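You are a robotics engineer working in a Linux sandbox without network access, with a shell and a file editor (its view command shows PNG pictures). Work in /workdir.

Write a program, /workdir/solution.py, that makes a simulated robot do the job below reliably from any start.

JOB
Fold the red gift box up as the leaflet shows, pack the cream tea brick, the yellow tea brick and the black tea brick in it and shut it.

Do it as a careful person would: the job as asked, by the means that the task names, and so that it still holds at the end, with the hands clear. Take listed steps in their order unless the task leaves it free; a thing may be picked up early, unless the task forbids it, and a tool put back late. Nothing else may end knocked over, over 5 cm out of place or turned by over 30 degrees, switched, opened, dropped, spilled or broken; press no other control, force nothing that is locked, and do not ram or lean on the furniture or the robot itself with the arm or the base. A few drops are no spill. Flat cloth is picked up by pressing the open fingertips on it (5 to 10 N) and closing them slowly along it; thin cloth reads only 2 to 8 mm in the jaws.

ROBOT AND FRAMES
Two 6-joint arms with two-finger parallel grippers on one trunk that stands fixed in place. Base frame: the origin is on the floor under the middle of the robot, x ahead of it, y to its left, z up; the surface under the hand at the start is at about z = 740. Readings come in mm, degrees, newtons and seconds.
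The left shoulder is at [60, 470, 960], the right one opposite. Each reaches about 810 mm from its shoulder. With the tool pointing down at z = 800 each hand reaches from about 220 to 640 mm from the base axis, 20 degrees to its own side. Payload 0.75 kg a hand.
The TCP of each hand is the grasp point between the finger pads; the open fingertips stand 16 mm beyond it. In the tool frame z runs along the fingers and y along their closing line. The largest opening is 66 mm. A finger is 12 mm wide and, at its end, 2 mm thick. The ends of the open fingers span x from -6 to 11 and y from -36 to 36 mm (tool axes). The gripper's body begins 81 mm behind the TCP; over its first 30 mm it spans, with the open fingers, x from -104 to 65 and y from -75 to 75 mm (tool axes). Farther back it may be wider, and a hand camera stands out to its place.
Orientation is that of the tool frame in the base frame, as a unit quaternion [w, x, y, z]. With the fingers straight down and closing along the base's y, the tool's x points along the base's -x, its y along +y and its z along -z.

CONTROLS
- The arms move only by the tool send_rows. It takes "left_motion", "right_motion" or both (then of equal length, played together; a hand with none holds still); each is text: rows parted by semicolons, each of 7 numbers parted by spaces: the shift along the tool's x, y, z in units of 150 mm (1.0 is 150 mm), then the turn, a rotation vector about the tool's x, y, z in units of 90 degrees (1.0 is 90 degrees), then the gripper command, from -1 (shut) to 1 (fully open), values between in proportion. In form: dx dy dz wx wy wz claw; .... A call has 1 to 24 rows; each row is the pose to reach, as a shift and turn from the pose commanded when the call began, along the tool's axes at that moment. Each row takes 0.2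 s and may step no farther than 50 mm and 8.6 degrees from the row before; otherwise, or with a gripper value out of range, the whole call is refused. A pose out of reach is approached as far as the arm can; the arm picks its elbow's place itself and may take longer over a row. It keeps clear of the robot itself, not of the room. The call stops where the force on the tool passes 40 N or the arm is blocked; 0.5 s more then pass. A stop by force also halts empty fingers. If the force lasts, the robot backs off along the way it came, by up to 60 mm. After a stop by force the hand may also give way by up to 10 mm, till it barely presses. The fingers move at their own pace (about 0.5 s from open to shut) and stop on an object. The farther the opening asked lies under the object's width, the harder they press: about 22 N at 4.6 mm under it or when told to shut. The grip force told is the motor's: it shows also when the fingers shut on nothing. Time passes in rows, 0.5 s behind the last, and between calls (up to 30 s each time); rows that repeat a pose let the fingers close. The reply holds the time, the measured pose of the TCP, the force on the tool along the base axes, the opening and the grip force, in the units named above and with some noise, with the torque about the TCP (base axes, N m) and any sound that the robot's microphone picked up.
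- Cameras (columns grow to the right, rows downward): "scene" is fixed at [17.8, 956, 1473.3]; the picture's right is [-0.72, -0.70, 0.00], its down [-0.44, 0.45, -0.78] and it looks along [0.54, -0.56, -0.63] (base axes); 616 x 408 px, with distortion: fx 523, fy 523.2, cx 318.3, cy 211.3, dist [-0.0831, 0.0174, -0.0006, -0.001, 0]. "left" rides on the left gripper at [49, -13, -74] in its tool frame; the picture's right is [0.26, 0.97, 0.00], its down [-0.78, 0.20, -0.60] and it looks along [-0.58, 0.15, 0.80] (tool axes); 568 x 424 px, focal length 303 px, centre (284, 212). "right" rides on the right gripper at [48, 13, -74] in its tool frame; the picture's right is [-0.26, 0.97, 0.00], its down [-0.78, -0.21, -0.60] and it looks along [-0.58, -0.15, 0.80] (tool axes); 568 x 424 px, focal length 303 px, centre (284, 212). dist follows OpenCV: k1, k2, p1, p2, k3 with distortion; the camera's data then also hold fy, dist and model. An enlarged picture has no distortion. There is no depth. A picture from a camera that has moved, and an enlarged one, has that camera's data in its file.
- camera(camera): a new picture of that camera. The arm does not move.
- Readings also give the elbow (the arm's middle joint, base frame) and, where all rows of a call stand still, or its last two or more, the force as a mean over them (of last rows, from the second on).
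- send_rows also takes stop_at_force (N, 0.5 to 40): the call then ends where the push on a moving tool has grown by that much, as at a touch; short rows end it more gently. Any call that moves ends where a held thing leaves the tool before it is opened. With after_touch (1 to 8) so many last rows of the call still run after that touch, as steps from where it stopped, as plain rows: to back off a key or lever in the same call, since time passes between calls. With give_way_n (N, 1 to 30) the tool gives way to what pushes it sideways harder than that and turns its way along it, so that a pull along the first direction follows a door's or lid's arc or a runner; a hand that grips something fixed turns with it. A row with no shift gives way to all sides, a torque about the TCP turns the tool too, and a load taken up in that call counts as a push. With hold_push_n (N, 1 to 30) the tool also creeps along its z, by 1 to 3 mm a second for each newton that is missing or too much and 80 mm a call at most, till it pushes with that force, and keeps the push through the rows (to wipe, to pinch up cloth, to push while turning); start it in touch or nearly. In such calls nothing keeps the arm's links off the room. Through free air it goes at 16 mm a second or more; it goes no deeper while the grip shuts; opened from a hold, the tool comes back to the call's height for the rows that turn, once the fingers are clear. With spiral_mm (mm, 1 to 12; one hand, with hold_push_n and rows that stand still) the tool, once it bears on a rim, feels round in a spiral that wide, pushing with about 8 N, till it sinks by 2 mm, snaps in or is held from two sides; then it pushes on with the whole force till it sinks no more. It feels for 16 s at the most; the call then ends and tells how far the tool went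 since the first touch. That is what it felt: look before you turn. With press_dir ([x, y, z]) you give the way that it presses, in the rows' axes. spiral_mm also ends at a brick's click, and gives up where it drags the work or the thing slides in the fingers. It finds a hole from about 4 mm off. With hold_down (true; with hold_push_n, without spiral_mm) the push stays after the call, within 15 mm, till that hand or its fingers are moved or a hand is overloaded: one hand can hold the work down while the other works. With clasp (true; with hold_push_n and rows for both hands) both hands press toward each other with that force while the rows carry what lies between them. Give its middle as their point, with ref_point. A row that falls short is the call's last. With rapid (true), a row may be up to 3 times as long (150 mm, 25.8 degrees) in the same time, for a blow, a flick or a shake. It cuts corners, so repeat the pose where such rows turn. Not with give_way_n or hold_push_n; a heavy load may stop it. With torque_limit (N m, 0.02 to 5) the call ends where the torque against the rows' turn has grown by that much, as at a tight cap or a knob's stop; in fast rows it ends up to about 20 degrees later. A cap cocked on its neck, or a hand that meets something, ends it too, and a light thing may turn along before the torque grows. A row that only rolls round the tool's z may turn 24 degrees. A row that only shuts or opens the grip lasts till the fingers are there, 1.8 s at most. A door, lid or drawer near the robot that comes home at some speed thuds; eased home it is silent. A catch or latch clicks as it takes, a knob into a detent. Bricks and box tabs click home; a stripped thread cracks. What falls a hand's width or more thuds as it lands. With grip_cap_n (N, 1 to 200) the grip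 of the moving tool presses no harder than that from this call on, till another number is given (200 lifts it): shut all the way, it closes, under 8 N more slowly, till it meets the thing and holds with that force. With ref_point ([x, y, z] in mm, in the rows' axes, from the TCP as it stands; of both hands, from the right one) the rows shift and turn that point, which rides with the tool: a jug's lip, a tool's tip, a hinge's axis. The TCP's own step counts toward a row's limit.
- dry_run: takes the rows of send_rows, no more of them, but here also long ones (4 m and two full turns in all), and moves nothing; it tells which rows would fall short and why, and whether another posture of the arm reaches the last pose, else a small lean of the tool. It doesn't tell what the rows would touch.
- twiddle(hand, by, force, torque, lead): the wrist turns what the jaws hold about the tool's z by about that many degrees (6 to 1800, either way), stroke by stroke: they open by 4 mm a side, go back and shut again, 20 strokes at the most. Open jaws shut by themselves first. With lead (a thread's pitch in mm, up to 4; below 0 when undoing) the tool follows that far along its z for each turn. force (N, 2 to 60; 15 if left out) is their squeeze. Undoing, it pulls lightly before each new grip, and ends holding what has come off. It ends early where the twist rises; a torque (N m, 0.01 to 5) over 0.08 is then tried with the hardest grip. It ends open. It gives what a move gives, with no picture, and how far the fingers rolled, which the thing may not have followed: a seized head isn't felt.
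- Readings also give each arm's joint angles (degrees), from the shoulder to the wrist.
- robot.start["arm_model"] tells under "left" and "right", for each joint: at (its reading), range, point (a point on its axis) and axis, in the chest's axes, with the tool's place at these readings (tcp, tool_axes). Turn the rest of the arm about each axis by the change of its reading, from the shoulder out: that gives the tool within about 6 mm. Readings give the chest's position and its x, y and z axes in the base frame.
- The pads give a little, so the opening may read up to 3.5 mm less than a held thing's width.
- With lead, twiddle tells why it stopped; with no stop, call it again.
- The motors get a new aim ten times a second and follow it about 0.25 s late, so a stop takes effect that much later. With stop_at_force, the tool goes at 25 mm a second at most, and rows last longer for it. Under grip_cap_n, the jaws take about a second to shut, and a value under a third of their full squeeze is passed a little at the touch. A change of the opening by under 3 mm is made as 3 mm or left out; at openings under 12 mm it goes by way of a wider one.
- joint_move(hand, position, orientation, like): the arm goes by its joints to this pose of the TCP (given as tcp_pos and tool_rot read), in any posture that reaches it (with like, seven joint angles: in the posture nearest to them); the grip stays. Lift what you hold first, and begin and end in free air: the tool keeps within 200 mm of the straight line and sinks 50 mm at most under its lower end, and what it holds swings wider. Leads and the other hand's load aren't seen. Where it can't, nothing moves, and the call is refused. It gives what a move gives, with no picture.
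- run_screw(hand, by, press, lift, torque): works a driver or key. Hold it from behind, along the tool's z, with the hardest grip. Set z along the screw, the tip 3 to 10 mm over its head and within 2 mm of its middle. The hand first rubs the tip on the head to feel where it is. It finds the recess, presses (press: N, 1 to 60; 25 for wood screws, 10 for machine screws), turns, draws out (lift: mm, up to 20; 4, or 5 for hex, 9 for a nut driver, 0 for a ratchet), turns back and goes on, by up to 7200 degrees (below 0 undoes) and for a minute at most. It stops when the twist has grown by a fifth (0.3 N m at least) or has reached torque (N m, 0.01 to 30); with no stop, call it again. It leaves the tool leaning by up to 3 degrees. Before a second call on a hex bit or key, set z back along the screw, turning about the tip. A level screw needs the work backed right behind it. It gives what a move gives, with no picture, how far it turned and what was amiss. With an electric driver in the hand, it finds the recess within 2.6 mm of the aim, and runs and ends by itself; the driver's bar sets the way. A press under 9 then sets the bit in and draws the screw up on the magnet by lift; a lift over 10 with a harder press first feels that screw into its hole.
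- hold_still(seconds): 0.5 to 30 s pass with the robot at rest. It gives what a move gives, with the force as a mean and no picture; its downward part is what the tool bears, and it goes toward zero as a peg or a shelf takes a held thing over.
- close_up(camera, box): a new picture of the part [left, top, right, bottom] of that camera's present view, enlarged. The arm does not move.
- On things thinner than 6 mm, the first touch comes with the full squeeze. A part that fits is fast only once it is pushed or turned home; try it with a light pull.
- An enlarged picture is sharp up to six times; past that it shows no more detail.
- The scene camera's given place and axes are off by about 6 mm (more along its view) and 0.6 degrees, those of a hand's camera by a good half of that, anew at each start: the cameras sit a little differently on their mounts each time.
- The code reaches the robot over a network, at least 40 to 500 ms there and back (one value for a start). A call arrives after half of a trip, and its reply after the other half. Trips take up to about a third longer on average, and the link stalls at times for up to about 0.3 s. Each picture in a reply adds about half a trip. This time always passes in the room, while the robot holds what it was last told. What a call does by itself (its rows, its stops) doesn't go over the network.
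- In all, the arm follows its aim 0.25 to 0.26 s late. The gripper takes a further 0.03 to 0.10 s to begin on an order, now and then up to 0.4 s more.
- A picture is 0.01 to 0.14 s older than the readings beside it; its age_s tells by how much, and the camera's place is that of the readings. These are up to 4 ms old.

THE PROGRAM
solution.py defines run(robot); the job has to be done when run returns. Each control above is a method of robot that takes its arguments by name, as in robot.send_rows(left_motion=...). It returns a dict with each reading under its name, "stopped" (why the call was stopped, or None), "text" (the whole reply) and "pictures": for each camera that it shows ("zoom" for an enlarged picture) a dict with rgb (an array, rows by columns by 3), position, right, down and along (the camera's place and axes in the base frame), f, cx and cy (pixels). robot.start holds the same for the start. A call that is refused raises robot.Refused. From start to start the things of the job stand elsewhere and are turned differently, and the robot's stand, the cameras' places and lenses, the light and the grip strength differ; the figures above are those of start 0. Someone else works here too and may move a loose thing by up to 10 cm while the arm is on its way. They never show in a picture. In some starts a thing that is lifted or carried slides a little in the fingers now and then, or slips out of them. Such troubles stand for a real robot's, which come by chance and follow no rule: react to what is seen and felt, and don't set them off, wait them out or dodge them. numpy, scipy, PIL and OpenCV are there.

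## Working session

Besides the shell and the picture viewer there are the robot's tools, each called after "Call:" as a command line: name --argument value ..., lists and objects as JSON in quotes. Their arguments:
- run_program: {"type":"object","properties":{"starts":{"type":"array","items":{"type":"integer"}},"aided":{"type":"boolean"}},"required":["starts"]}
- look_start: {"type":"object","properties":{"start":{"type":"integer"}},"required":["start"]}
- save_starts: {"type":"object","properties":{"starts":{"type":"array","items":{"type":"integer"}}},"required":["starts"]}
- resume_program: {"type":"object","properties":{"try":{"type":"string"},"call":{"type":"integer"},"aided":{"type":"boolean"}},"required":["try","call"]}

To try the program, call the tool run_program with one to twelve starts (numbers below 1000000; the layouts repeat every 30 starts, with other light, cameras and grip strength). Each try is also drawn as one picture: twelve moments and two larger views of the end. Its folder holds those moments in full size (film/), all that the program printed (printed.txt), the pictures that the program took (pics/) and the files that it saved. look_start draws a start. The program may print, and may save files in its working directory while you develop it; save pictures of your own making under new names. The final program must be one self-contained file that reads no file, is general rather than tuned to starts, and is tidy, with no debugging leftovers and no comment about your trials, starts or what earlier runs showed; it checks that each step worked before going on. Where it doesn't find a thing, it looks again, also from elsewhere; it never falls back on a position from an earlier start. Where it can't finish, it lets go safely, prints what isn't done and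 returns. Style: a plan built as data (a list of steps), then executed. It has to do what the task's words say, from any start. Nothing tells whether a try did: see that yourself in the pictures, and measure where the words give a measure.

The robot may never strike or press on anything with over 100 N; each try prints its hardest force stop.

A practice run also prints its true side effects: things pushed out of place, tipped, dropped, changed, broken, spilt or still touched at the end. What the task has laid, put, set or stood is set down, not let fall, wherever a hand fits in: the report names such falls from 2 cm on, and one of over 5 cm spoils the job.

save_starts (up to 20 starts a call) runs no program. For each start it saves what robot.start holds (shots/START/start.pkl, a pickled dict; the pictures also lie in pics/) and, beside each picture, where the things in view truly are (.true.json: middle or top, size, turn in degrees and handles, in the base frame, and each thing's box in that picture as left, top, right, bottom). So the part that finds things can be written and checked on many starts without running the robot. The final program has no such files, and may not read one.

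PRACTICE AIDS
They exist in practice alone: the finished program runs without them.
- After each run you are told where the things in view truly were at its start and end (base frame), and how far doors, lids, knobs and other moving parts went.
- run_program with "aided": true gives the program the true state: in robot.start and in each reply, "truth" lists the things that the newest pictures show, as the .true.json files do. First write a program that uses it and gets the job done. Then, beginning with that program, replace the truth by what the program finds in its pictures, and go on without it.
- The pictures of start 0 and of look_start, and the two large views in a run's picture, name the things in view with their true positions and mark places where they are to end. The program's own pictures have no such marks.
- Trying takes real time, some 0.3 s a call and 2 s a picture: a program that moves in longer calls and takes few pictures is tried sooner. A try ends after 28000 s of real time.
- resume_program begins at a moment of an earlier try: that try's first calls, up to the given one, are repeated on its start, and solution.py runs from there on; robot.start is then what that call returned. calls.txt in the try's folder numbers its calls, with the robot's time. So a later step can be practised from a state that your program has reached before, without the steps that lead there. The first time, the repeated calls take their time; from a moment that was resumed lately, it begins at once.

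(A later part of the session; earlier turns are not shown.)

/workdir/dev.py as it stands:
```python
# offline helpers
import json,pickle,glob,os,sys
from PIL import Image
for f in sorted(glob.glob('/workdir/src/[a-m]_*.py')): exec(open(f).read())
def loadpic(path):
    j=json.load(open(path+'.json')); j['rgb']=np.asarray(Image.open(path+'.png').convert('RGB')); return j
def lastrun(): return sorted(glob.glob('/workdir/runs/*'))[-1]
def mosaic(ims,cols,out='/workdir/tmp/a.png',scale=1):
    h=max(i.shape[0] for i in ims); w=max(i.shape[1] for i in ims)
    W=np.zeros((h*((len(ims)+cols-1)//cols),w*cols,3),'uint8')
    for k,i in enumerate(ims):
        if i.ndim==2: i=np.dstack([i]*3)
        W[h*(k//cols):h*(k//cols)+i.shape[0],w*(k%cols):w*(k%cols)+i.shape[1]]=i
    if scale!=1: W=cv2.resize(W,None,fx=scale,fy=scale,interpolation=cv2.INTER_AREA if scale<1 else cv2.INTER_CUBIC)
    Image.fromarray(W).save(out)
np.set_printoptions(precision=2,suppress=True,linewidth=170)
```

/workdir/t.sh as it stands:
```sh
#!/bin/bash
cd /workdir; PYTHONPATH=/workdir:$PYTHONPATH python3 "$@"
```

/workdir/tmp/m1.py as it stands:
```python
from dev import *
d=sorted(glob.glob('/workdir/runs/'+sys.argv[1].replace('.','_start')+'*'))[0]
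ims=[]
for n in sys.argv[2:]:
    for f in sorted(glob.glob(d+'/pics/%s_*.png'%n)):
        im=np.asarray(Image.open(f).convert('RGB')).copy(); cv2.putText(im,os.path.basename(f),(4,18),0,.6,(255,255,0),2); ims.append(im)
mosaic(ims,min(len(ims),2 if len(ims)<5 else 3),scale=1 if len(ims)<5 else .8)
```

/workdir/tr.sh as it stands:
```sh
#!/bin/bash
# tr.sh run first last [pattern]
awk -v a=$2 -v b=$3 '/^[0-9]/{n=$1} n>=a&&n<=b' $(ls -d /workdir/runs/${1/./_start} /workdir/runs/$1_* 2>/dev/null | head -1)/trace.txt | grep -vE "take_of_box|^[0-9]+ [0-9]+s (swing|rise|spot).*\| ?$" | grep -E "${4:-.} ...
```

Call:
run_program --starts '[16,17,12,8,9,10]' --aided true

```text
start 16: the program ran to its end; ended at 1772 s after 932 calls; force stops 0; side effects: none; picture: runs/083_start16/film.png
truly, at the start (base frame, mm): red gift box middle [312.0, 222.0, 741.0], turned -167.0 degrees; tea brick middle [357.0, -197.0, 749.0], turned -175.0 degrees; red gift box inside top [312.0, 221.0, 743.0], turned -167.0 degrees; tea brick middle [226.0, -208.0, 749.0], turned -130.0 degrees; tea brick middle [450.0, -139.0, 749.0], turned -119.0 degrees; red gift box back wall middle [330.0, 140.0, 741.0], turned to -0.0 degrees (shut 90.0, open 0.0); red gift box lid middle [348.0, 63.0, 741.0], turned to -0.0 degrees (shut 90.0, open 0.0); red gift box right back ear middle [209.0, 114.0, 741.0], turned to 0.0 degrees (shut 90.0, open 0.0); red gift box left back ear middle [451.0, 168.0, 741.0], turned to 0.0 degrees (shut 90.0, open 0.0); red gift box right lid wing middle [237.0, 35.0, 741.0], turned to 0.0 degrees (shut 90.0, open 0.0); red gift box left lid wing middle [459.0, 85.0, 741.0], turned to 0.0 degrees (shut 90.0, open 0.0); red gift box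 lid flap middle [364.0, -10.0, 741.0], turned to 0.0 degrees (shut 90.0, open 0.0); red gift box right side middle [191.0, 195.0, 741.0], turned to 0.0 degrees (shut 90.0, open 0.0); red gift box left side middle [433.0, 250.0, 741.0], turned to 0.0 degrees (shut 90.0, open 0.0); red gift box front wall middle [293.0, 305.0, 741.0], turned to -0.0 degrees (shut 90.0, open 0.0); red gift box wall top middle [287.0, 330.0, 741.0], turned to -0.0 degrees (shut 90.0, open 0.0)
truly, at the end (base frame, mm): red gift box middle [405.0, -76.0, 741.0], turned 2.0 degrees; red gift box wall top middle [407.0, -135.0, 787.0], turned to 89.0 degrees (shut 90.0, open 0.0); red gift box left lid wing middle [307.0, -76.0, 770.0], turned to 88.5 degrees (shut 90.0, open 0.0); red gift box left side middle [304.0, -80.0, 764.0], turned to 90.3 degrees (shut 90.0, open 0.0); red gift box lid flap middle [407.0, -127.0, 768.0], turned to 86.5 degrees (shut 90.0, open 0.0); red gift box front wall middle [407.0, -138.0, 764.0], turned to 89.3 degrees (shut 90.0, open 0.0); red gift box inner wall middle [407.0, -131.0, 765.0], turned to 90.1 degrees (shut 90.0, open 0.0); red gift box lid middle [405.0, -69.0, 786.0], turned to 93.0 degrees (shut 90.0, open 0.0); red gift box back wall middle [402.0, -14.0, 764.0], turned to 87.2 degrees (shut 90.0, open 0.0); leaflet middle [682.0, 468.0, 873.0], turned -84.0 degrees; red gift box right side middle [506.0, -72.0, 764.0], turned to 90.7 degrees (shut 90.0, open 0.0)
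truly, parts that move: red gift box back wall turns from 90 (shut) to 0 (open) degrees: -0 at the start, -1.2 to 91 on the way, 87.2 at the end; red gift box lid turns from 90 (shut) to 0 (open) degrees: -0 at the start, -0 to 93 on the way, 93 at the end; red gift box right back ear turns from 90 (shut) to 0 (open) degrees: 0 at the start, -47.5 to 172 on the way, 89.4 at the end; red gift box left back ear turns from 90 (shut) to 0 (open) degrees: 0 at the start, -58 to 172 on the way, 89.4 at the end; red gift box right lid wing turns from 90 (shut) to 0 (open) degrees: 0 at the start, 0 to 172 on the way, 88.5 at the end; red gift box left lid wing turns from 90 (shut) to 0 (open) degrees: 0 at the start, 0 to 172 on the way, 88.5 at the end; red gift box lid flap turns from 90 (shut) to 0 (open) degrees: 0 at the start, 0 to 102.3 on the way, 86.5 at the end; red gift box right side turns from 90 (shut) to 0 (open) degrees: 0 at the start, -1.8 to 151.9 on the way, 90.7 at the end
fold the right wing up: the check shows it not done

start 17: the program ran to its end; ended at 1678 s after 909 calls; force stops 0; side effects: none; picture: runs/083_start17/film.png
truly, at the start (base frame, mm): red gift box middle [406.0, 301.0, 741.0], turned -121.0 degrees; tea brick middle [254.0, -66.0, 749.0], turned -157.0 degrees; red gift box inside top [407.0, 300.0, 743.0], turned -121.0 degrees; tea brick middle [465.0, -62.0, 749.0], turned 56.0 degrees; tea brick middle [318.0, 75.0, 749.0], turned 172.0 degrees; red gift box front wall middle [334.0, 345.0, 741.0], turned to -0.0 degrees (shut 90.0, open 0.0); red gift box wall top middle [312.0, 358.0, 741.0], turned to -0.0 degrees (shut 90.0, open 0.0); red gift box right side middle [341.0, 195.0, 741.0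], turned to 0.0 degrees (shut 90.0, open 0.0); red gift box right front ear middle [267.0, 240.0, 741.0], turned to -0.0 degrees (shut 90.0, open 0.0); red gift box inner wall middle [290.0, 372.0, 741.0], turned to -0.0 degrees (shut 90.0, open 0.0); red gift box back wall middle [478.0, 257.0, 741.0], turned to -0.0 degrees (shut 90.0, open 0.0); red gift box right back ear middle [413.0, 152.0, 741.0], turned to 0.0 degrees (shut 90.0, open 0.0); red gift box left side middle [470.0, 407.0, 741.0], turned to 0.0 degrees (shut 90.0, open 0.0); red gift box left front ear middle [396.0, 452.0, 741.0], turned to -0.0 degrees (shut 90.0, open 0.0); red gift box left back ear middle [542.0, 364.0, 741.0], turned to 0.0 degrees (shut 90.0, open 0.0); red gift box lid middle [545.0, 216.0, 741.0], turned to -0.0 degrees (shut 90.0, open 0.0)
truly, at the end (base frame, mm): red gift box middle [407.0, -75.0, 741.0], turned 2.0 degrees; red gift box inside top [407.0, -73.0, 743.0], turned 2.0 degrees; red gift box wall top middle [409.0, -134.0, 787.0], turned to 88.7 degrees (shut 90.0, open 0.0); red gift box left lid wing middle [310.0, -74.0, 770.0], turned to 91.3 degrees (shut 90.0, open 0.0); red gift box left side middle [305.0, -79.0, 764.0], turned to 89.4 degrees (shut 90.0, open 0.0); red gift box lid flap middle [408.0, -125.0, 768.0], turned to 86.6 degrees (shut 90.0, open 0.0); red gift box front wall middle [409.0, -137.0, 764.0], turned to 89.3 degrees (shut 90.0, open 0.0); red gift box inner wall middle [408.0, -130.0, 765.0], turned to 90.4 degrees (shut 90.0, open 0.0); red gift box lid middle [406.0, -68.0, 786.0], turned to 92.8 degrees (shut 90.0, open 0.0); red gift box back wall middle [405.0, -12.0, 764.0], turned to 87.2 degrees (shut 90.0, open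 0.0); red gift box right side middle [508.0, -72.0, 764.0], turned to 89.8 degrees (shut 90.0, open 0.0)
truly, parts that move: red gift box front wall turns from 90 (shut) to 0 (open) degrees: -0 at the start, -0 to 90.6 on the way, 89.3 at the end; red gift box wall top turns from 90 (shut) to 0 (open) degrees: -0 at the start, -0 to 98.1 on the way, 88.7 at the end; red gift box right side turns from 90 (shut) to 0 (open) degrees: 0 at the start, -1.9 to 150.6 on the way, 89.8 at the end; red gift box right front ear turns from 90 (shut) to 0 (open) degrees: -0 at the start, -41.7 to 136.4 on the way, 89.6 at the end; red gift box inner wall turns from 90 (shut) to 0 (open) degrees: -0 at the start, -0 to 108.7 on the way, 90.4 at the end; red gift box back wall turns from 90 (shut) to 0 (open) degrees: -0 at the start, -1.2 to 90.6 on the way, 87.2 at the end; red gift box right back ear turns from 90 (shut) to 0 (open) degrees: 0 at the start, -41.6 to 172 on the way, 89.4 at the end; red gift box left side turns from 90 (shut) to 0 (open) degrees: 0 at the start, -0.9 to 150.9 on the way, 89.4 at the end
calibrate the arms at the work place: the left hand does not hold what it should (opening 4 mm)
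calibrate the arms at the work place: the left hand does not hold what it should (opening 13 mm)

start 12: the program ran to its end; ended at 1630 s after 910 calls; force stops 0; side effects: none; picture: runs/083_start12/film.png
truly, at the start (base frame, mm): red gift box middle [406.0, 112.0, 741.0], turned 31.0 degrees; tea brick middle [551.0, -61.0, 749.0], turned 58.0 degrees; red gift box inside top [405.0, 113.0, 743.0], turned 31.0 degrees; tea brick middle [279.0, -153.0, 749.0], turned 10.0 degrees; tea brick middle [368.0, -188.0, 749.0], turned 105.0 degrees; red gift box back wall middle [363.0, 185.0, 741.0], turned to -0.0 degrees (shut 90.0, open 0.0); red gift box left back ear middle [257.0, 121.0, 741.0], turned to 0.0 degrees (shut 90.0, open 0.0); red gift box left side middle [299.0, 49.0, 741.0], turned to 0.0 degrees (shut 90.0, open 0.0); red gift box lid middle [323.0, 253.0, 741.0], turned to -0.0 degrees (shut 90.0, open 0.0); red gift box left lid wing middle [224.0, 197.0, 741.0], turned to 0.0 degrees (shut 90.0, open 0.0); red gift box left front ear middle [343.0, -26.0, 741.0], turned to -0.0 degrees (shut 90.0, open 0.0); red gift box front wall middle [449.0, 39.0, 741.0], turned to -0.0 degrees (shut 90.0, open 0.0); red gift box lid flap middle [285.0, 317.0, 741.0], turned to 0.0 degrees (shut 90.0, open 0.0); red gift box right back ear middle [470.0, 247.0, 741.0], turned to 0.0 degrees (shut 90.0, open 0.0); red gift box right lid wing middle [419.0, 313.0, 741.0], turned to 0.0 degrees (shut 90.0, open 0.0); red gift box wall top middle [462.0, 17.0, 741.0], turned to -0.0 degrees (shut 90.0, open 0.0)
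truly, at the end (base frame, mm): red gift box middle [402.0, -69.0, 741.0], turned 1.0 degrees; red gift box wall top middle [403.0, -127.0, 787.0], turned to 88.8 degrees (shut 90.0, open 0.0); red gift box left lid wing middle [305.0, -66.0, 770.0], turned to 91.6 degrees (shut 90.0, open 0.0); red gift box left side middle [301.0, -71.0, 764.0], turned to 90.1 degrees (shut 90.0, open 0.0); red gift box lid flap middle [403.0, -119.0, 768.0], turned to 86.5 degrees (shut 90.0, open 0.0); red gift box front wall middle [403.0, -131.0, 764.0], turned to 89.3 degrees (shut 90.0, open 0.0); red gift box inner wall middle [403.0, -124.0, 765.0], turned to 90.3 degrees (shut 90.0, open 0.0); red gift box lid middle [402.0, -62.0, 786.0], turned to 93.0 degrees (shut 90.0, open 0.0); red gift box back wall middle [401.0, -6.0, 764.0], turned to 87.2 degrees (shut 90.0, open 0.0); red gift box right side middle [503.0, -67.0, 764.0], turned to 90.5 degrees (shut 90.0, open 0.0); leaflet middle [700.0, 476.0, 873.0], turned -91.0 degrees
truly, parts that move: red gift box back wall turns from 90 (shut) to 0 (open) degrees: -0 at the start, -1.6 to 90.7 on the way, 87.2 at the end; red gift box left back ear turns from 90 (shut) to 0 (open) degrees: 0 at the start, -68.9 to 172 on the way, 89.4 at the end; red gift box left side turns from 90 (shut) to 0 (open) degrees: 0 at the start, -1.2 to 158.2 on the way, 90.1 at the end; red gift box lid turns from 90 (shut) to 0 (open) degrees: -0 at the start, -0 to 93 on the way, 93 at the end; red gift box left lid wing turns from 90 (shut) to 0 (open) degrees: 0 at the start, 0 to 172 on the way, 91.6 at the end; red gift box left front ear turns from 90 (shut) to 0 (open) degrees: -0 at the start, -68.9 to 136.8 on the way, 89.6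 at the end; red gift box front wall turns from 90 (shut) to 0 (open) degrees: -0 at the start, -0 to 90.8 on the way, 89.3 at the end; red gift box lid flap turns from 90 (shut) to 0 (open) degrees: 0 at the start, 0 to 103.7 on the way, 86.5 at the end
lock the front wall: the inner wall jams on the ears

start 8: the program ran to its end; ended at 1681 s after 853 calls; force stops 0; side effects: none; picture: runs/083_start8/film.png
truly, at the start (base frame, mm): red gift box middle [295.0, 180.0, 741.0], turned -66.0 degrees; tea brick middle [309.0, -5.0, 749.0], turned -71.0 degrees; red gift box inside top [296.0, 180.0, 743.0], turned -66.0 degrees; tea brick middle [379.0, -166.0, 749.0], turned 155.0 degrees; tea brick middle [477.0, 2.0, 749.0], turned -142.0 degrees; red gift box lid flap middle [512.0, 277.0, 741.0], turned to 0.0 degrees (shut 90.0, open 0.0); red gift box left lid wing middle [400.0, 351.0, 741.0], turned to 0.0 degrees (shut 90.0, open 0.0); red gift box lid middle [444.0, 247.0, 741.0], turned to -0.0 degrees (shut 90.0, open 0.0); red gift box left back ear middle [320.0, 327.0, 741.0], turned to 0.0 degrees (shut 90.0, open 0.0); red gift box back wall middle [371.0, 214.0, 741.0], turned to -0.0 degrees (shut 90.0, open 0.0); red gift box right lid wing middle [492.0, 144.0, 741.0], turned to 0.0 degrees (shut 90.0, open 0.0); leaflet middle [727.0, 520.0, 873.0], turned -83.0 degrees; red gift box right front ear middle [266.0, 31.0, 741.0], turned to -0.0 degrees (shut 90.0, open 0.0); red gift box left side middle [244.0, 293.0, 741.0], turned to 0.0 degrees (shut 90.0, open 0.0); red gift box right back ear middle [422.0, 101.0, 741.0], turned to 0.0 degrees (shut 90.0, open 0.0); red gift box right side middle [345.0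, 66.0, 741.0], turned to 0.0 degrees (shut 90.0, open 0.0)
truly, at the end (base frame, mm): red gift box middle [405.0, -75.0, 741.0], turned 1.0 degrees; red gift box wall top middle [406.0, -134.0, 787.0], turned to 86.3 degrees (shut 90.0, open 0.0); red gift box left lid wing middle [308.0, -72.0, 770.0], turned to 88.7 degrees (shut 90.0, open 0.0); red gift box left side middle [303.0, -76.0, 764.0], turned to 89.1 degrees (shut 90.0, open 0.0); red gift box lid flap middle [406.0, -125.0, 768.0], turned to 86.6 degrees (shut 90.0, open 0.0); red gift box front wall middle [406.0, -137.0, 764.0], turned to 89.3 degrees (shut 90.0, open 0.0); red gift box inner wall middle [406.0, -130.0, 765.0], turned to 92.8 degrees (shut 90.0, open 0.0); red gift box lid middle [405.0, -68.0, 786.0], turned to 92.9 degrees (shut 90.0, open 0.0); red gift box back wall middle [404.0, -12.0, 764.0], turned to 87.2 degrees (shut 90.0, open 0.0); red gift box right side middle [507.0, -74.0, 764.0], turned to 89.8 degrees (shut 90.0, open 0.0); leaflet middle [727.0, 520.0, 873.0], turned -83.0 degrees
truly, parts that move: red gift box lid flap turns from 90 (shut) to 0 (open) degrees: 0 at the start, 0 to 99.2 on the way, 86.6 at the end; red gift box left lid wing turns from 90 (shut) to 0 (open) degrees: 0 at the start, 0 to 172 on the way, 88.7 at the end; red gift box lid turns from 90 (shut) to 0 (open) degrees: -0 at the start, -0 to 92.9 on the way, 92.9 at the end; red gift box left back ear turns from 90 (shut) to 0 (open) degrees: 0 at the start, -49.7 to 172 on the way, 89.4 at the end; red gift box back wall turns from 90 (shut) to 0 (open) degrees: -0 at the start, -1.5 to 90.7 on the way, 87.2 at the end; red gift box right lid wing turns from 90 (shut) to 0 (open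) degrees: 0 at the start, 0 to 172 on the way, 89.1 at the end; red gift box right front ear turns from 90 (shut) to 0 (open) degrees: -0 at the start, -42.3 to 136.7 on the way, 89.6 at the end; red gift box left side turns from 90 (shut) to 0 (open) degrees: 0 at the start, -1.7 to 152.9 on the way, 89.1 at the end

start 9: the program ran to its end; ended at 1539 s after 831 calls; force stops 0; side effects: none; picture: runs/083_start9/film.png
truly, at the start (base frame, mm): red gift box middle [430.0, 183.0, 741.0], turned 19.0 degrees; tea brick middle [387.0, -118.0, 749.0], turned 88.0 degrees; red gift box inside top [429.0, 184.0, 743.0], turned 19.0 degrees; tea brick middle [345.0, -304.0, 749.0], turned 76.0 degrees; tea brick middle [482.0, -110.0, 749.0], turned 178.0 degrees; red gift box left side middle [312.0, 143.0, 741.0], turned to 0.0 degrees (shut 90.0, open 0.0); red gift box left front ear middle [340.0, 61.0, 741.0], turned to -0.0 degrees (shut 90.0, open 0.0); red gift box inner wall middle [473.0, 55.0, 741.0], turned to -0.0 degrees (shut 90.0, open 0.0); red gift box left back ear middle [285.0, 222.0, 741.0], turned to 0.0 degrees (shut 90.0, open 0.0); red gift box wall top middle [465.0, 79.0, 741.0], turned to -0.0 degrees (shut 90.0, open 0.0); red gift box front wall middle [457.0, 103.0, 741.0], turned to -0.0 degrees (shut 90.0, open 0.0); red gift box left lid wing middle [269.0, 303.0, 741.0], turned to 0.0 degrees (shut 90.0, open 0.0); red gift box back wall middle [403.0, 263.0, 741.0], turned to -0.0 degrees (shut 90.0, open 0.0); red gift box lid middle [377.0, 337.0, 741.0], turned to -0.0 degrees (shut 90.0, open 0.0); samples carton middle [755.0, -310.0, 815.0], turned -87.0 degrees; red gift box right front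 ear middle [575.0, 141.0, 741.0], turned to -0.0 degrees (shut 90.0, open 0.0)
truly, at the end (base frame, mm): red gift box middle [400.0, -76.0, 741.0], turned 1.0 degrees; red gift box wall top middle [401.0, -134.0, 787.0], turned to 88.9 degrees (shut 90.0, open 0.0); red gift box left lid wing middle [304.0, -73.0, 769.0], turned to 92.0 degrees (shut 90.0, open 0.0); red gift box left side middle [299.0, -78.0, 764.0], turned to 90.8 degrees (shut 90.0, open 0.0); red gift box front wall middle [401.0, -138.0, 764.0], turned to 89.3 degrees (shut 90.0, open 0.0); red gift box lid flap middle [401.0, -126.0, 767.0], turned to 86.1 degrees (shut 90.0, open 0.0); red gift box inner wall middle [401.0, -131.0, 765.0], turned to 90.2 degrees (shut 90.0, open 0.0); red gift box lid middle [400.0, -69.0, 786.0], turned to 93.4 degrees (shut 90.0, open 0.0); red gift box back wall middle [399.0, -13.0, 764.0], turned to 87.2 degrees (shut 90.0, open 0.0); red gift box right side middle [501.0, -74.0, 764.0], turned to 91.0 degrees (shut 90.0, open 0.0); leaflet middle [727.0, 494.0, 873.0], turned -87.0 degrees
truly, parts that move: red gift box left side turns from 90 (shut) to 0 (open) degrees: 0 at the start, -1.5 to 152.4 on the way, 90.8 at the end; red gift box left front ear turns from 90 (shut) to 0 (open) degrees: -0 at the start, -48.5 to 137 on the way, 89.6 at the end; red gift box inner wall turns from 90 (shut) to 0 (open) degrees: -0 at the start, -0 to 109 on the way, 90.2 at the end; red gift box left back ear turns from 90 (shut) to 0 (open) degrees: 0 at the start, -48.4 to 172 on the way, 89.4 at the end; red gift box wall top turns from 90 (shut) to 0 (open) degrees: -0 at the start, -0 to 98.4 on the way, 88.9 at the end; red gift box front wall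 turns from 90 (shut) to 0 (open) degrees: -0 at the start, -0 to 90.6 on the way, 89.3 at the end; red gift box left lid wing turns from 90 (shut) to 0 (open) degrees: 0 at the start, 0 to 172 on the way, 92 at the end; red gift box back wall turns from 90 (shut) to 0 (open) degrees: -0 at the start, -1.3 to 90.6 on the way, 87.2 at the end

start 10: the program ran to its end; ended at 320 s after 171 calls; force stops 0; side effects: none; picture: runs/083_start10/film.png
truly, at the start (base frame, mm): red gift box middle [475.0, 286.0, 741.0], turned -21.0 degrees; tea brick middle [319.0, -174.0, 749.0], turned 16.0 degrees; red gift box inside top [475.0, 287.0, 743.0], turned -21.0 degrees; tea brick middle [393.0, -5.0, 749.0], turned -107.0 degrees; tea brick middle [562.0, 37.0, 749.0], turned 72.0 degrees; red gift box back wall middle [504.0, 365.0, 741.0], turned to -0.0 degrees (shut 90.0, open 0.0); red gift box left back ear middle [388.0, 408.0, 741.0], turned to 0.0 degrees (shut 90.0, open 0.0); red gift box left side middle [358.0, 330.0, 741.0], turned to 0.0 degrees (shut 90.0, open 0.0); red gift box left lid wing middle [427.0, 481.0, 741.0], turned to 0.0 degrees (shut 90.0, open 0.0); red gift box lid middle [532.0, 438.0, 741.0], turned to -0.0 degrees (shut 90.0, open 0.0); red gift box front wall middle [445.0, 207.0, 741.0], turned to -0.0 degrees (shut 90.0, open 0.0); red gift box left front ear middle [328.0, 249.0, 741.0], turned to -0.0 degrees (shut 90.0, open 0.0); red gift box wall top middle [436.0, 183.0, 741.0], turned to -0.0 degrees (shut 90.0, open 0.0); red gift box inner wall middle [427.0, 159.0, 741.0], turned to -0.0 degrees (shut 90.0, open 0.0); red gift box right back ear middle [620.0, 320.0, 741.0], turned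 to 0.0 degrees (shut 90.0, open 0.0); red gift box right side middle [591.0, 242.0, 741.0], turned to 0.0 degrees (shut 90.0, open 0.0)
truly, at the end (base frame, mm): red gift box middle [475.0, 286.0, 741.0], turned -21.0 degrees; tea brick middle [319.0, -174.0, 749.0], turned 16.0 degrees; red gift box inside top [475.0, 287.0, 743.0], turned -21.0 degrees; tea brick middle [393.0, -5.0, 749.0], turned -107.0 degrees; tea brick middle [562.0, 37.0, 749.0], turned 72.0 degrees; red gift box left back ear middle [388.0, 408.0, 741.0], turned to 0.0 degrees (shut 90.0, open 0.0); red gift box left side middle [358.0, 330.0, 741.0], turned to 0.0 degrees (shut 90.0, open 0.0); red gift box left lid wing middle [427.0, 481.0, 741.0], turned to 0.0 degrees (shut 90.0, open 0.0); red gift box left front ear middle [328.0, 249.0, 741.0], turned to -0.0 degrees (shut 90.0, open 0.0); red gift box back wall middle [504.0, 365.0, 741.0], turned to -0.0 degrees (shut 90.0, open 0.0); red gift box lid middle [532.0, 438.0, 741.0], turned to -0.0 degrees (shut 90.0, open 0.0); red gift box lid flap middle [559.0, 508.0, 741.0], turned to 0.0 degrees (shut 90.0, open 0.0); red gift box front wall middle [445.0, 207.0, 741.0], turned to -0.0 degrees (shut 90.0, open 0.0); red gift box wall top middle [436.0, 183.0, 741.0], turned to -0.0 degrees (shut 90.0, open 0.0); red gift box inner wall middle [427.0, 159.0, 741.0], turned to -0.0 degrees (shut 90.0, open 0.0); red gift box right back ear middle [620.0, 320.0, 741.0], turned to 0.0 degrees (shut 90.0, open 0.0)
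truly, parts that move: red gift box back wall turns from 90 (shut) to 0 (open) degrees: -0 at the start, -0 to -0 on the way, -0 at the end; red gift box left back ear turns from 90 (shut) to 0 (open) degrees: 0 at the start, 0 to 0 on the way, 0 at the end; red gift box left side turns from 90 (shut) to 0 (open) degrees: 0 at the start, 0 to 0 on the way, 0 at the end; red gift box left lid wing turns from 90 (shut) to 0 (open) degrees: 0 at the start, 0 to 0 on the way, 0 at the end; red gift box lid turns from 90 (shut) to 0 (open) degrees: -0 at the start, -0 to -0 on the way, -0 at the end; red gift box front wall turns from 90 (shut) to 0 (open) degrees: -0 at the start, -0 to -0 on the way, -0 at the end; red gift box left front ear turns from 90 (shut) to 0 (open) degrees: -0 at the start, -0 to -0 on the way, -0 at the end; red gift box wall top turns from 90 (shut) to 0 (open) degrees: -0 at the start, -0 to -0 on the way, -0 at the end
lay the first brick aside: the black brick is nowhere in sight
lay the first brick aside: the black brick is nowhere in sight
lay the first brick aside: the black brick is nowhere in sight
```

```bash
cd /workdir; ./tr.sh 083.10 28 80 "spot" | cut -c1-150; ls runs/083_start10/pics | grep png | tr '\n' ' ' | cut -c1-500; ./t.sh tmp/m1.py 083.10 $(ls runs/083_start10/pics | grep right.png | awk -F_ '$1>=36&&$1<=66{print $1}' | tr '\n' ' ' | cut -d' ' -f1-9)
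```

```text
   spot cream [ 320. -174.] err [1.  0.5] -0
   spot cream [ 320. -174.] err [1.  0.5] -0
   spot yellow [395.  -6.] err [ 2. -1.] -1
   spot cream [ 320. -174.] err [1.  0.5] -0
   spot yellow [395.  -6.] err [ 2. -1.] 0
   spot cream [ 321. -174.] err [2. 0.] -0
   spot yellow [394.  -6.] err [ 1.  -0.5] -1
   spot 
   spot yellow [394.  -5.] err [1.5 0. ] 0
   spot cream [ 320. -174.] err [1.5 0.5] -0
   spot 
   spot yellow [394.  -6.] err [ 1.5 -0.5] -1
   spot cream [ 322. -174.] err [2.5 0. ] -0
   spot yellow [394.  -6.] err [ 0.5 -0.5] -1
   spot 
   spot 
   spot cream [ 320. -174.] err [1.  0.5] -0; yellow [396.  -5.] err [2.5 0. ] -1
000_left.png 000_right.png 000_scene.png 001_scene.png 008_left.png 011_left.png 013_left.png 016_left.png 019_left.png 023_right.png 025_right.png 028_right.png 030_right.png 033_right.png 038_right.png 042_right.png 046_right.png 050_right.png 054_right.png 058_right.png 062_right.png 066_right.png 069_right.png 073_right.png 077_right.png 081_right.png 084_right.png 088_right.png 092_right.png 095_right.png 099_right.png 106_right.png 110_right.png 114_right.png 117_right.png 121_right.png 12
```

View /workdir/tmp/a.png

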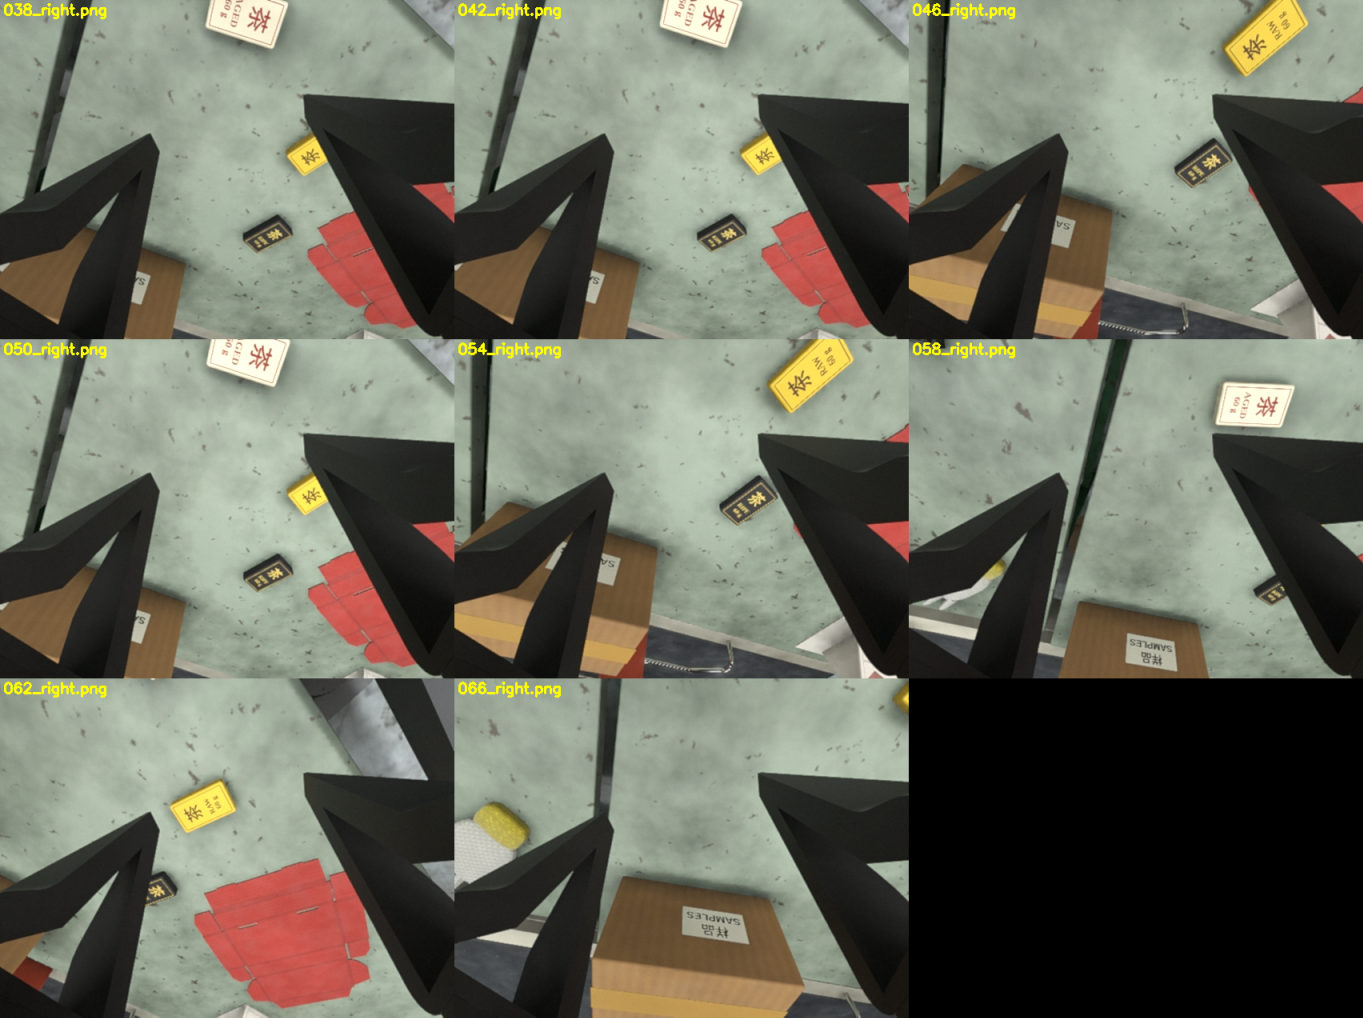

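```bash
cd /workdir && cat src/d_fit.py && cat tmp/col.py && wc -l src/*.py
```

```text
# ---------------------------------------------------------------- the box in pictures

def make_rim(spacing=4.0):
    """Points along the edges of both faces of each panel: place, direction, panel, and whether on a crease."""
    rows = []
    for index, panel in enumerate(PANELS.values()):
        for start, run, _, crease in panel.edges():
            count = int(np.linalg.norm(run) / spacing)
            rows += [(start + run * (k + 0.5) / count + z * UP, unit(run), index, crease) for k in range(count) for z in (0, CARD)]
    return [np.array(column) for column in zip(*rows)]


def make_solids(most=9):
    """The planes that bound each panel, and which of them look red; cut edges do not."""
    solids, red = [], []
    for panel in PANELS.values():
        walls = [(np.r_[normal, -normal @ start], crease) for start, _, normal, crease in panel.edges()
                 if ((panel.outline - start[:2]) @ normal[:2]).max() < 0.01]
        walls += [((0, 0, -1, 0), True)] + [((0, 0, 1, -CARD), True)] * (most - len(walls) - 1)
        solids.append([plane for plane, _ in walls])
        red.append([is_red for _, is_red in walls])
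    return np.array(solids, float), np.array(red)


RIM, RIM_ALONG, RIM_OWNER, RIM_CREASE = make_rim()
RIM_SLIT = ~RIM_CREASE & (np.abs(np.abs(RIM[:, 0]) - 103) < 3) & (np.abs(RIM_ALONG[:, 1]) > 0.99)      # too dark to see from afar
SOLIDS, SOLID_RED = make_solids()
Match = namedtuple("Match", "index normal target found broad offset")


def place_points(poses, points, owners):
    stack = np.array(list(poses.values()))[owners]
    return np.einsum("nij,nj->ni", stack[:, :3, :3], points) + stack[:, :3, 3]


def cast(poses, eye, rays):
    """For rays from the eye: after how many of their lengths they meet the box, which panel, and whether it is red."""
    depth, owner, red = np.full(len(rays), np.inf), np.full(len(rays), -1), np.zeros(len(rays), bool)
    for index, (planes, T) in enumerate(zip(SOLIDS, poses.values())):
        planes = planes @ inv(T)
        rate = planes[:, :3] @ rays.T + 1e-12
        reach = -(planes @ np.r_[eye, 1])[:, None] / rate
        entries = np.where(rate < 0, reach, -np.inf)
        enter = entries.max(0)
        hit = (enter > 0) & (enter < np.minimum(np.where(rate > 0, reach, np.inf).min(0), depth))
        depth[hit], owner[hit], red[hit] = enter[hit], index, SOLID_RED[index][entries[:, hit].argmax(0)]
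    return depth, owner, red


def red_borders(view, camera, angles):
    """The rim points at which a camera (in the box frame) should see red end.

    For each: its index, its pixel, the way out of the red and whether there is a broad strip on both sides of it.
    """
    poses, eye, back = panel_poses(angles), camera[:3, 3], inv(camera)
    placed = place_points(poses, RIM, RIM_OWNER)
    seen = apply(back, placed)
    index = np.flatnonzero((seen[:, 2] > 30) & view.shows(view.project(seen)))
    placed, seen, owner = placed[index], seen[index], RIM_OWNER[index]
    turns, sight = np.array(list(poses.values()))[owner, :3, :3], placed - eye
    along = np.einsum("nij,nj->ni", turns, RIM_ALONG[index])
    across = np.cross(along, sight)
    across *= 0.8 * seen[:, 2:] / view.f[0] / (np.linalg.norm(across, axis=1, keepdims=True) + 1e-9)
    depth, hit, red = (a.reshape(4, -1) for a in cast(poses, eye, np.vstack([sight + k * across for k in (1, -1, 4.5, -4.5)])))
    broad, depth, hit, red = (red[:2] == red[2:]).all(0), depth[:2], hit[:2], red[:2]
    far_face = np.sum(turns[:, :, 2] * sight, 1) * (RIM[index, 2] - MID) > 0
    keep = (red[0] != red[1]) & (hit == owner).any(0) & (depth.min(0) > 0.97)
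    keep &= ~(far_face & ~RIM_CREASE[index] & (red & (hit == owner)).any(0))
    pixels = view.project(seen)
    normal = (view.project(apply(back, placed + along)) - pixels)[:, ::-1] * [1, -1]
    outward = view.project(apply(back, placed + across * np.where(red[1], 1, -1)[:, None])) - pixels
    normal *= np.sign(np.sum(normal * outward, 1, keepdims=True)) / (np.linalg.norm(normal, axis=1, keepdims=True) + 1e-9)
    return index[keep], pixels[keep], normal[keep], broad[keep]


def match_rim(view, camera, angles, reach):
    """Finds the red's end within reach (pixels) of where it should be."""
    index, pixels, normal, broad = red_borders(view, camera, angles)
    if len(index) == 0:
        return Match(index, normal, pixels, broad, broad, np.zeros(0))
    steps = np.arange(-reach - 1.5, reach + 1.51, 0.5)
    line = pixels[:, None] + steps[:, None] * normal[:, None]
    redness, colour = view.sample(view.redness, line), view.sample(view.smooth, line)
    fall = (redness[:, :-6] - redness[:, 6:]) * (redness[:, :-6] > RED) * view.shows(line[:, 3:-3])
    slope = np.linalg.norm(colour[:, 2:-4] - colour[:, 4:-2], axis=2)
    steps, rows = steps[3:-3], np.arange(len(index))
    peak = (slope >= np.roll(slope, 1, 1)) & (slope > np.roll(slope, -1, 1)) & (fall > 0.1)
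    peak[:, [0, -1]] = False
    best = np.argmax(peak * fall * np.exp(-0.5 * (steps / reach) ** 2), 1)
    low, mid, high = (slope[rows, best + k] for k in (-1, 0, 1))
    offset = steps[best] + 0.25 * (low - high) / np.minimum(low - 2 * mid + high, -1e-6)
    return Match(index, normal, pixels + offset[:, None] * normal, peak[rows, best], broad, offset)


def search_box(view, camera, angles, near, radius, cell=5):
    """The two poses round a point of the table at which the box's outline covers the red of a picture best."""
    pixels, shown = view.chart(camera, shift(near), radius + 300, cell)
    votes = np.float32(np.where(view.sample(view.redness, pixels) > RED, 1, -1) * shown)
    eye, rings, found = camera[:3, 3] - near, outlines(angles), []
    for yaw in range(0, 360, 5):
        shape = np.zeros((600 // cell + 1,) * 2, np.uint8)
        for ring in rings:
            ring = apply(flat(0, 0, yaw), ring)
            shadow = eye + (ring - eye) * eye[2] / np.maximum(eye[2] - ring[:, 2:], 30)
            cv2.fillPoly(shape, [np.int32((shadow[:, :2] + 300) / cell * 16)], 1, shift=4)
        _, score, _, corner = cv2.minMaxLoc(cv2.matchTemplate(votes, np.float32(shape), cv2.TM_CCORR))
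        found.append((score, *(near[:2] + np.multiply(corner, cell) - radius), yaw))
    first = max(found)
    second = max(other for other in found if abs(wrap(other[3] - first[3])) > 40)
    return [flat(*best[1:], near[2]) for best in (first, second)]


# ---------------------------------------------------------------- the bricks in pictures

BRICK = np.array([44.0, 76.0, 18.0])
PRINT_FIT = 0.65
PRINT_STROKES = [(2.5, -10, -21, 10, -21), (2.5, -4.3, -23.5, -4.3, -18.5), (2.5, 4.3, -23.5, 4.3, -18.5),
                 (2.5, 0, -18.5, -10, -12), (2.5, 0, -18.5, 10, -12), (2.3, -7, -10.3, 7, -10.3), (2.5, 0, -14, 0, -3),
                 (2.3, -4.5, -7.3, -8.5, -3.8), (2.3, 4.5, -7.3, 8.5, -3.8)]


def make_print(fine=8, radius=44):
    """The ink on a brick's top (a frame, the sign for tea, two lines of words) and the top's area; `fine` pixels to the mm."""
    ink = np.zeros((2 * radius * fine + 1,) * 2, np.float32)

    def pixel(x, y):
        return round((x + radius) * fine), round((y + radius) * fine)

    cv2.rectangle(ink, pixel(-18.5, -34.5), pixel(18.5, 34.5), 1.0, fine)
    for width, *ends in PRINT_STROKES:
        cv2.line(ink, pixel(*ends[:2]), pixel(*ends[2:]), 1.0, round(width * fine))
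    cv2.rectangle(ink, pixel(-12, 7.5), pixel(12, 14), 0.42, -1)
    cv2.rectangle(ink, pixel(-8.3, 18), pixel(8.3, 24.5), 0.38, -1)
    face = cv2.rectangle(np.zeros_like(ink), pixel(-21, -37), pixel(21, 37), 1.0, -1)
    ink = cv2.GaussianBlur(ink, (0, 0), fine)
    return (ink - ink[face > 0].mean()) * face, face


PRINT, PRINT_AREA = make_print()
FACE = np.stack(np.meshgrid(np.arange(-20.0, 21), np.arange(-36.0, 37), [0.0]), -1)[:, :, 0]
FACE_INK = View.sample(PRINT, 8 * (FACE[..., :2] + 44))


def turned(pattern, yaw):
    """A pattern of the print, turned and brought to 1 pixel to the mm."""
    turn = spin(2, -yaw)[:2, :2] * 8
    return cv2.warpAffine(pattern, np.c_[turn, 8 * 44 - turn @ [44, 44]], (89, 89), flags=cv2.INTER_LINEAR | cv2.WARP_INVERSE_MAP)


def print_fit(ink, shown, place):
    """How closely the ink on a brick's top at this place (x, y, yaw) follows the print; 1 is best."""
    pixels = apply(flat(*place), FACE)[..., :2]
    seen = View.sample(shown, pixels) > 0.99
    if seen.mean() < 0.4:
        return 0.0
    found, wanted = (values[seen] - values[seen].mean() for values in (View.sample(ink, pixels), FACE_INK))
    return float(found @ wanted / (np.linalg.norm(found) * np.linalg.norm(wanted) + 1e-9) * seen.mean() ** 0.3)


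def is_yellow(colour, shown, place):
    """Dark ink on yellow paper hardly shows in blue light, whatever the glare and the exposure."""
    pixels = apply(flat(*place), FACE)[..., :2]
    seen = View.sample(shown, pixels) > 0.99
    _, green, blue = (FACE_INK[seen].mean() - FACE_INK[seen]) @ View.sample(colour, pixels)[seen]
    return bool(blue < 0.58 * green)


def likely_places(ink, count=5):
    """The places (x, y, yaw) of a map of ink that are most like the print."""
    fits, yaws = -np.inf, 0
    for half in range(0, 180, 5):
        area = turned(PRINT_AREA, half)
        total, squares = (cv2.matchTemplate(values, area, cv2.TM_CCORR) for values in (ink, ink * ink))
        spread = np.sqrt(np.maximum(squares - total ** 2 / area.sum(), 0) + 3)
        for yaw in (half, half + 180):
            fit = cv2.matchTemplate(ink, turned(PRINT, yaw), cv2.TM_CCORR) / spread
            fits, yaws = np.maximum(fit, fits), np.where(fit > fits, yaw, yaws)
    for _ in range(count):
        x, y = cv2.minMaxLoc(fits)[3]
        cv2.circle(fits, (x, y), 25, -1e9, -1)
        yield np.array([x + 44, y + 44, yaws[y, x]])


def spot_bricks(view, camera, plane, radius):
    """The pose of each colour's brick, for those that lie on a plane within a radius of its origin."""
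    pixels, shown = view.chart(camera, plane @ shift(BRICK[2] * UP), radius + 44, 1.0)
    colour, shown = view.sample(view.smooth, pixels), np.float32(shown)
    light = cv2.GaussianBlur(np.log(colour[..., 1] + 12), (0, 0), 0.6)
    disc, hits, found = cv2.getStructuringElement(cv2.MORPH_ELLIPSE, (9, 9)), [], {}
    steps = np.vstack([np.zeros(3), np.diag([0.5, 0.5, 1]), -np.diag([0.5, 0.5, 1])])
    for kind, names in ((cv2.MORPH_BLACKHAT, ("cream", "yellow")), (cv2.MORPH_TOPHAT, ("black", "black"))):
        ink = cv2.GaussianBlur(np.sqrt(cv2.morphologyEx(light, kind, disc) + 0.02), (0, 0), 0.9)
        for place in likely_places((ink - cv2.blur(ink, (41, 41))) * shown):
            for _ in range(8):
                place = max(place + steps, key=partial(print_fit, ink, shown))
            fit = print_fit(ink, shown, place)
            if fit > PRINT_FIT:
                hits.append((fit, names[is_yellow(colour, shown, place)], *(place - [radius + 44, radius + 44, 0])))
    for _, name, *place in sorted(hits, reverse=True):
        T = plane @ flat(*place)
        if all(np.linalg.norm((T - better)[:2, 3]) > 40 for better in found.values()):
            found.setdefault(name, T)
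    return found
from dev import *
exec(open('/workdir/src/n_dbg.py').read())
import inspect
src=open('/workdir/src/d_fit.py').read()
src=src[src.index('def spot_bricks'):].replace('def spot_bricks','def spot2').replace("hits.append((fit,","OUT.append((fit,names[1],View.sample(colour, face)[View.sample(shown, face) > 0.99],place[:2]-radius-44+plane[:2,3],np.percentile(view.rgb.reshape(-1,3),50,0))); hits.append((fit,")
exec(src)
res=[]
for run in sys.argv[1:]:
    d=run_dir=glob.glob('/workdir/runs/'+run.replace('.','_start'))[0]
    cks=sorted(glob.glob(d+'/ck_*.pkl'),key=lambda f:int(f.split('_')[-1][:-4])); rig,_=load(None,cks[min(4,len(cks)-1)])
    fs=sorted(glob.glob(d+'/pics/*_right.png'),key=lambda f:int(os.path.basename(f).split('_')[0]))
    for f in fs:
        v=View('right',loadpic(f[:-4])); C=rig.belief.camera(v)[0]
        if C[2,2]>-.6: continue
        n=int(os.path.basename(f).split('_')[0])
        if 150<n<760: continue
        mid=C[:3,3]+C[:3,2]*(rig.belief.table-C[2,3])/C[2,2]
        OUT=[]; spot2(v,C,shift(mid),190)
        seen=[]
        for o in sorted(OUT,key=lambda o:-o[0]):
            if o[1]=='yellow' and all(np.linalg.norm(o[3]-s)>40 for s in seen): res.append((run,n,o[0],o[2],o[3],o[4],C[2,3]-rig.belief.table)); seen.append(o[3])
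pickle.dump(res,open('/workdir/tmp/col_%s.pkl'%sys.argv[1],'wb'))
   107 src/a_geom.py
    90 src/b_box.py
    64 src/c_view.py
   205 src/d_fit.py
    93 src/e_arm.py
   210 src/f_belief.py
   198 src/g_rig.py
   256 src/h_look.py
   285 src/i_moves.py
   529 src/j_folds.py
   114 src/k_plan.py
   128 src/n_dbg.py
  2279 total
```

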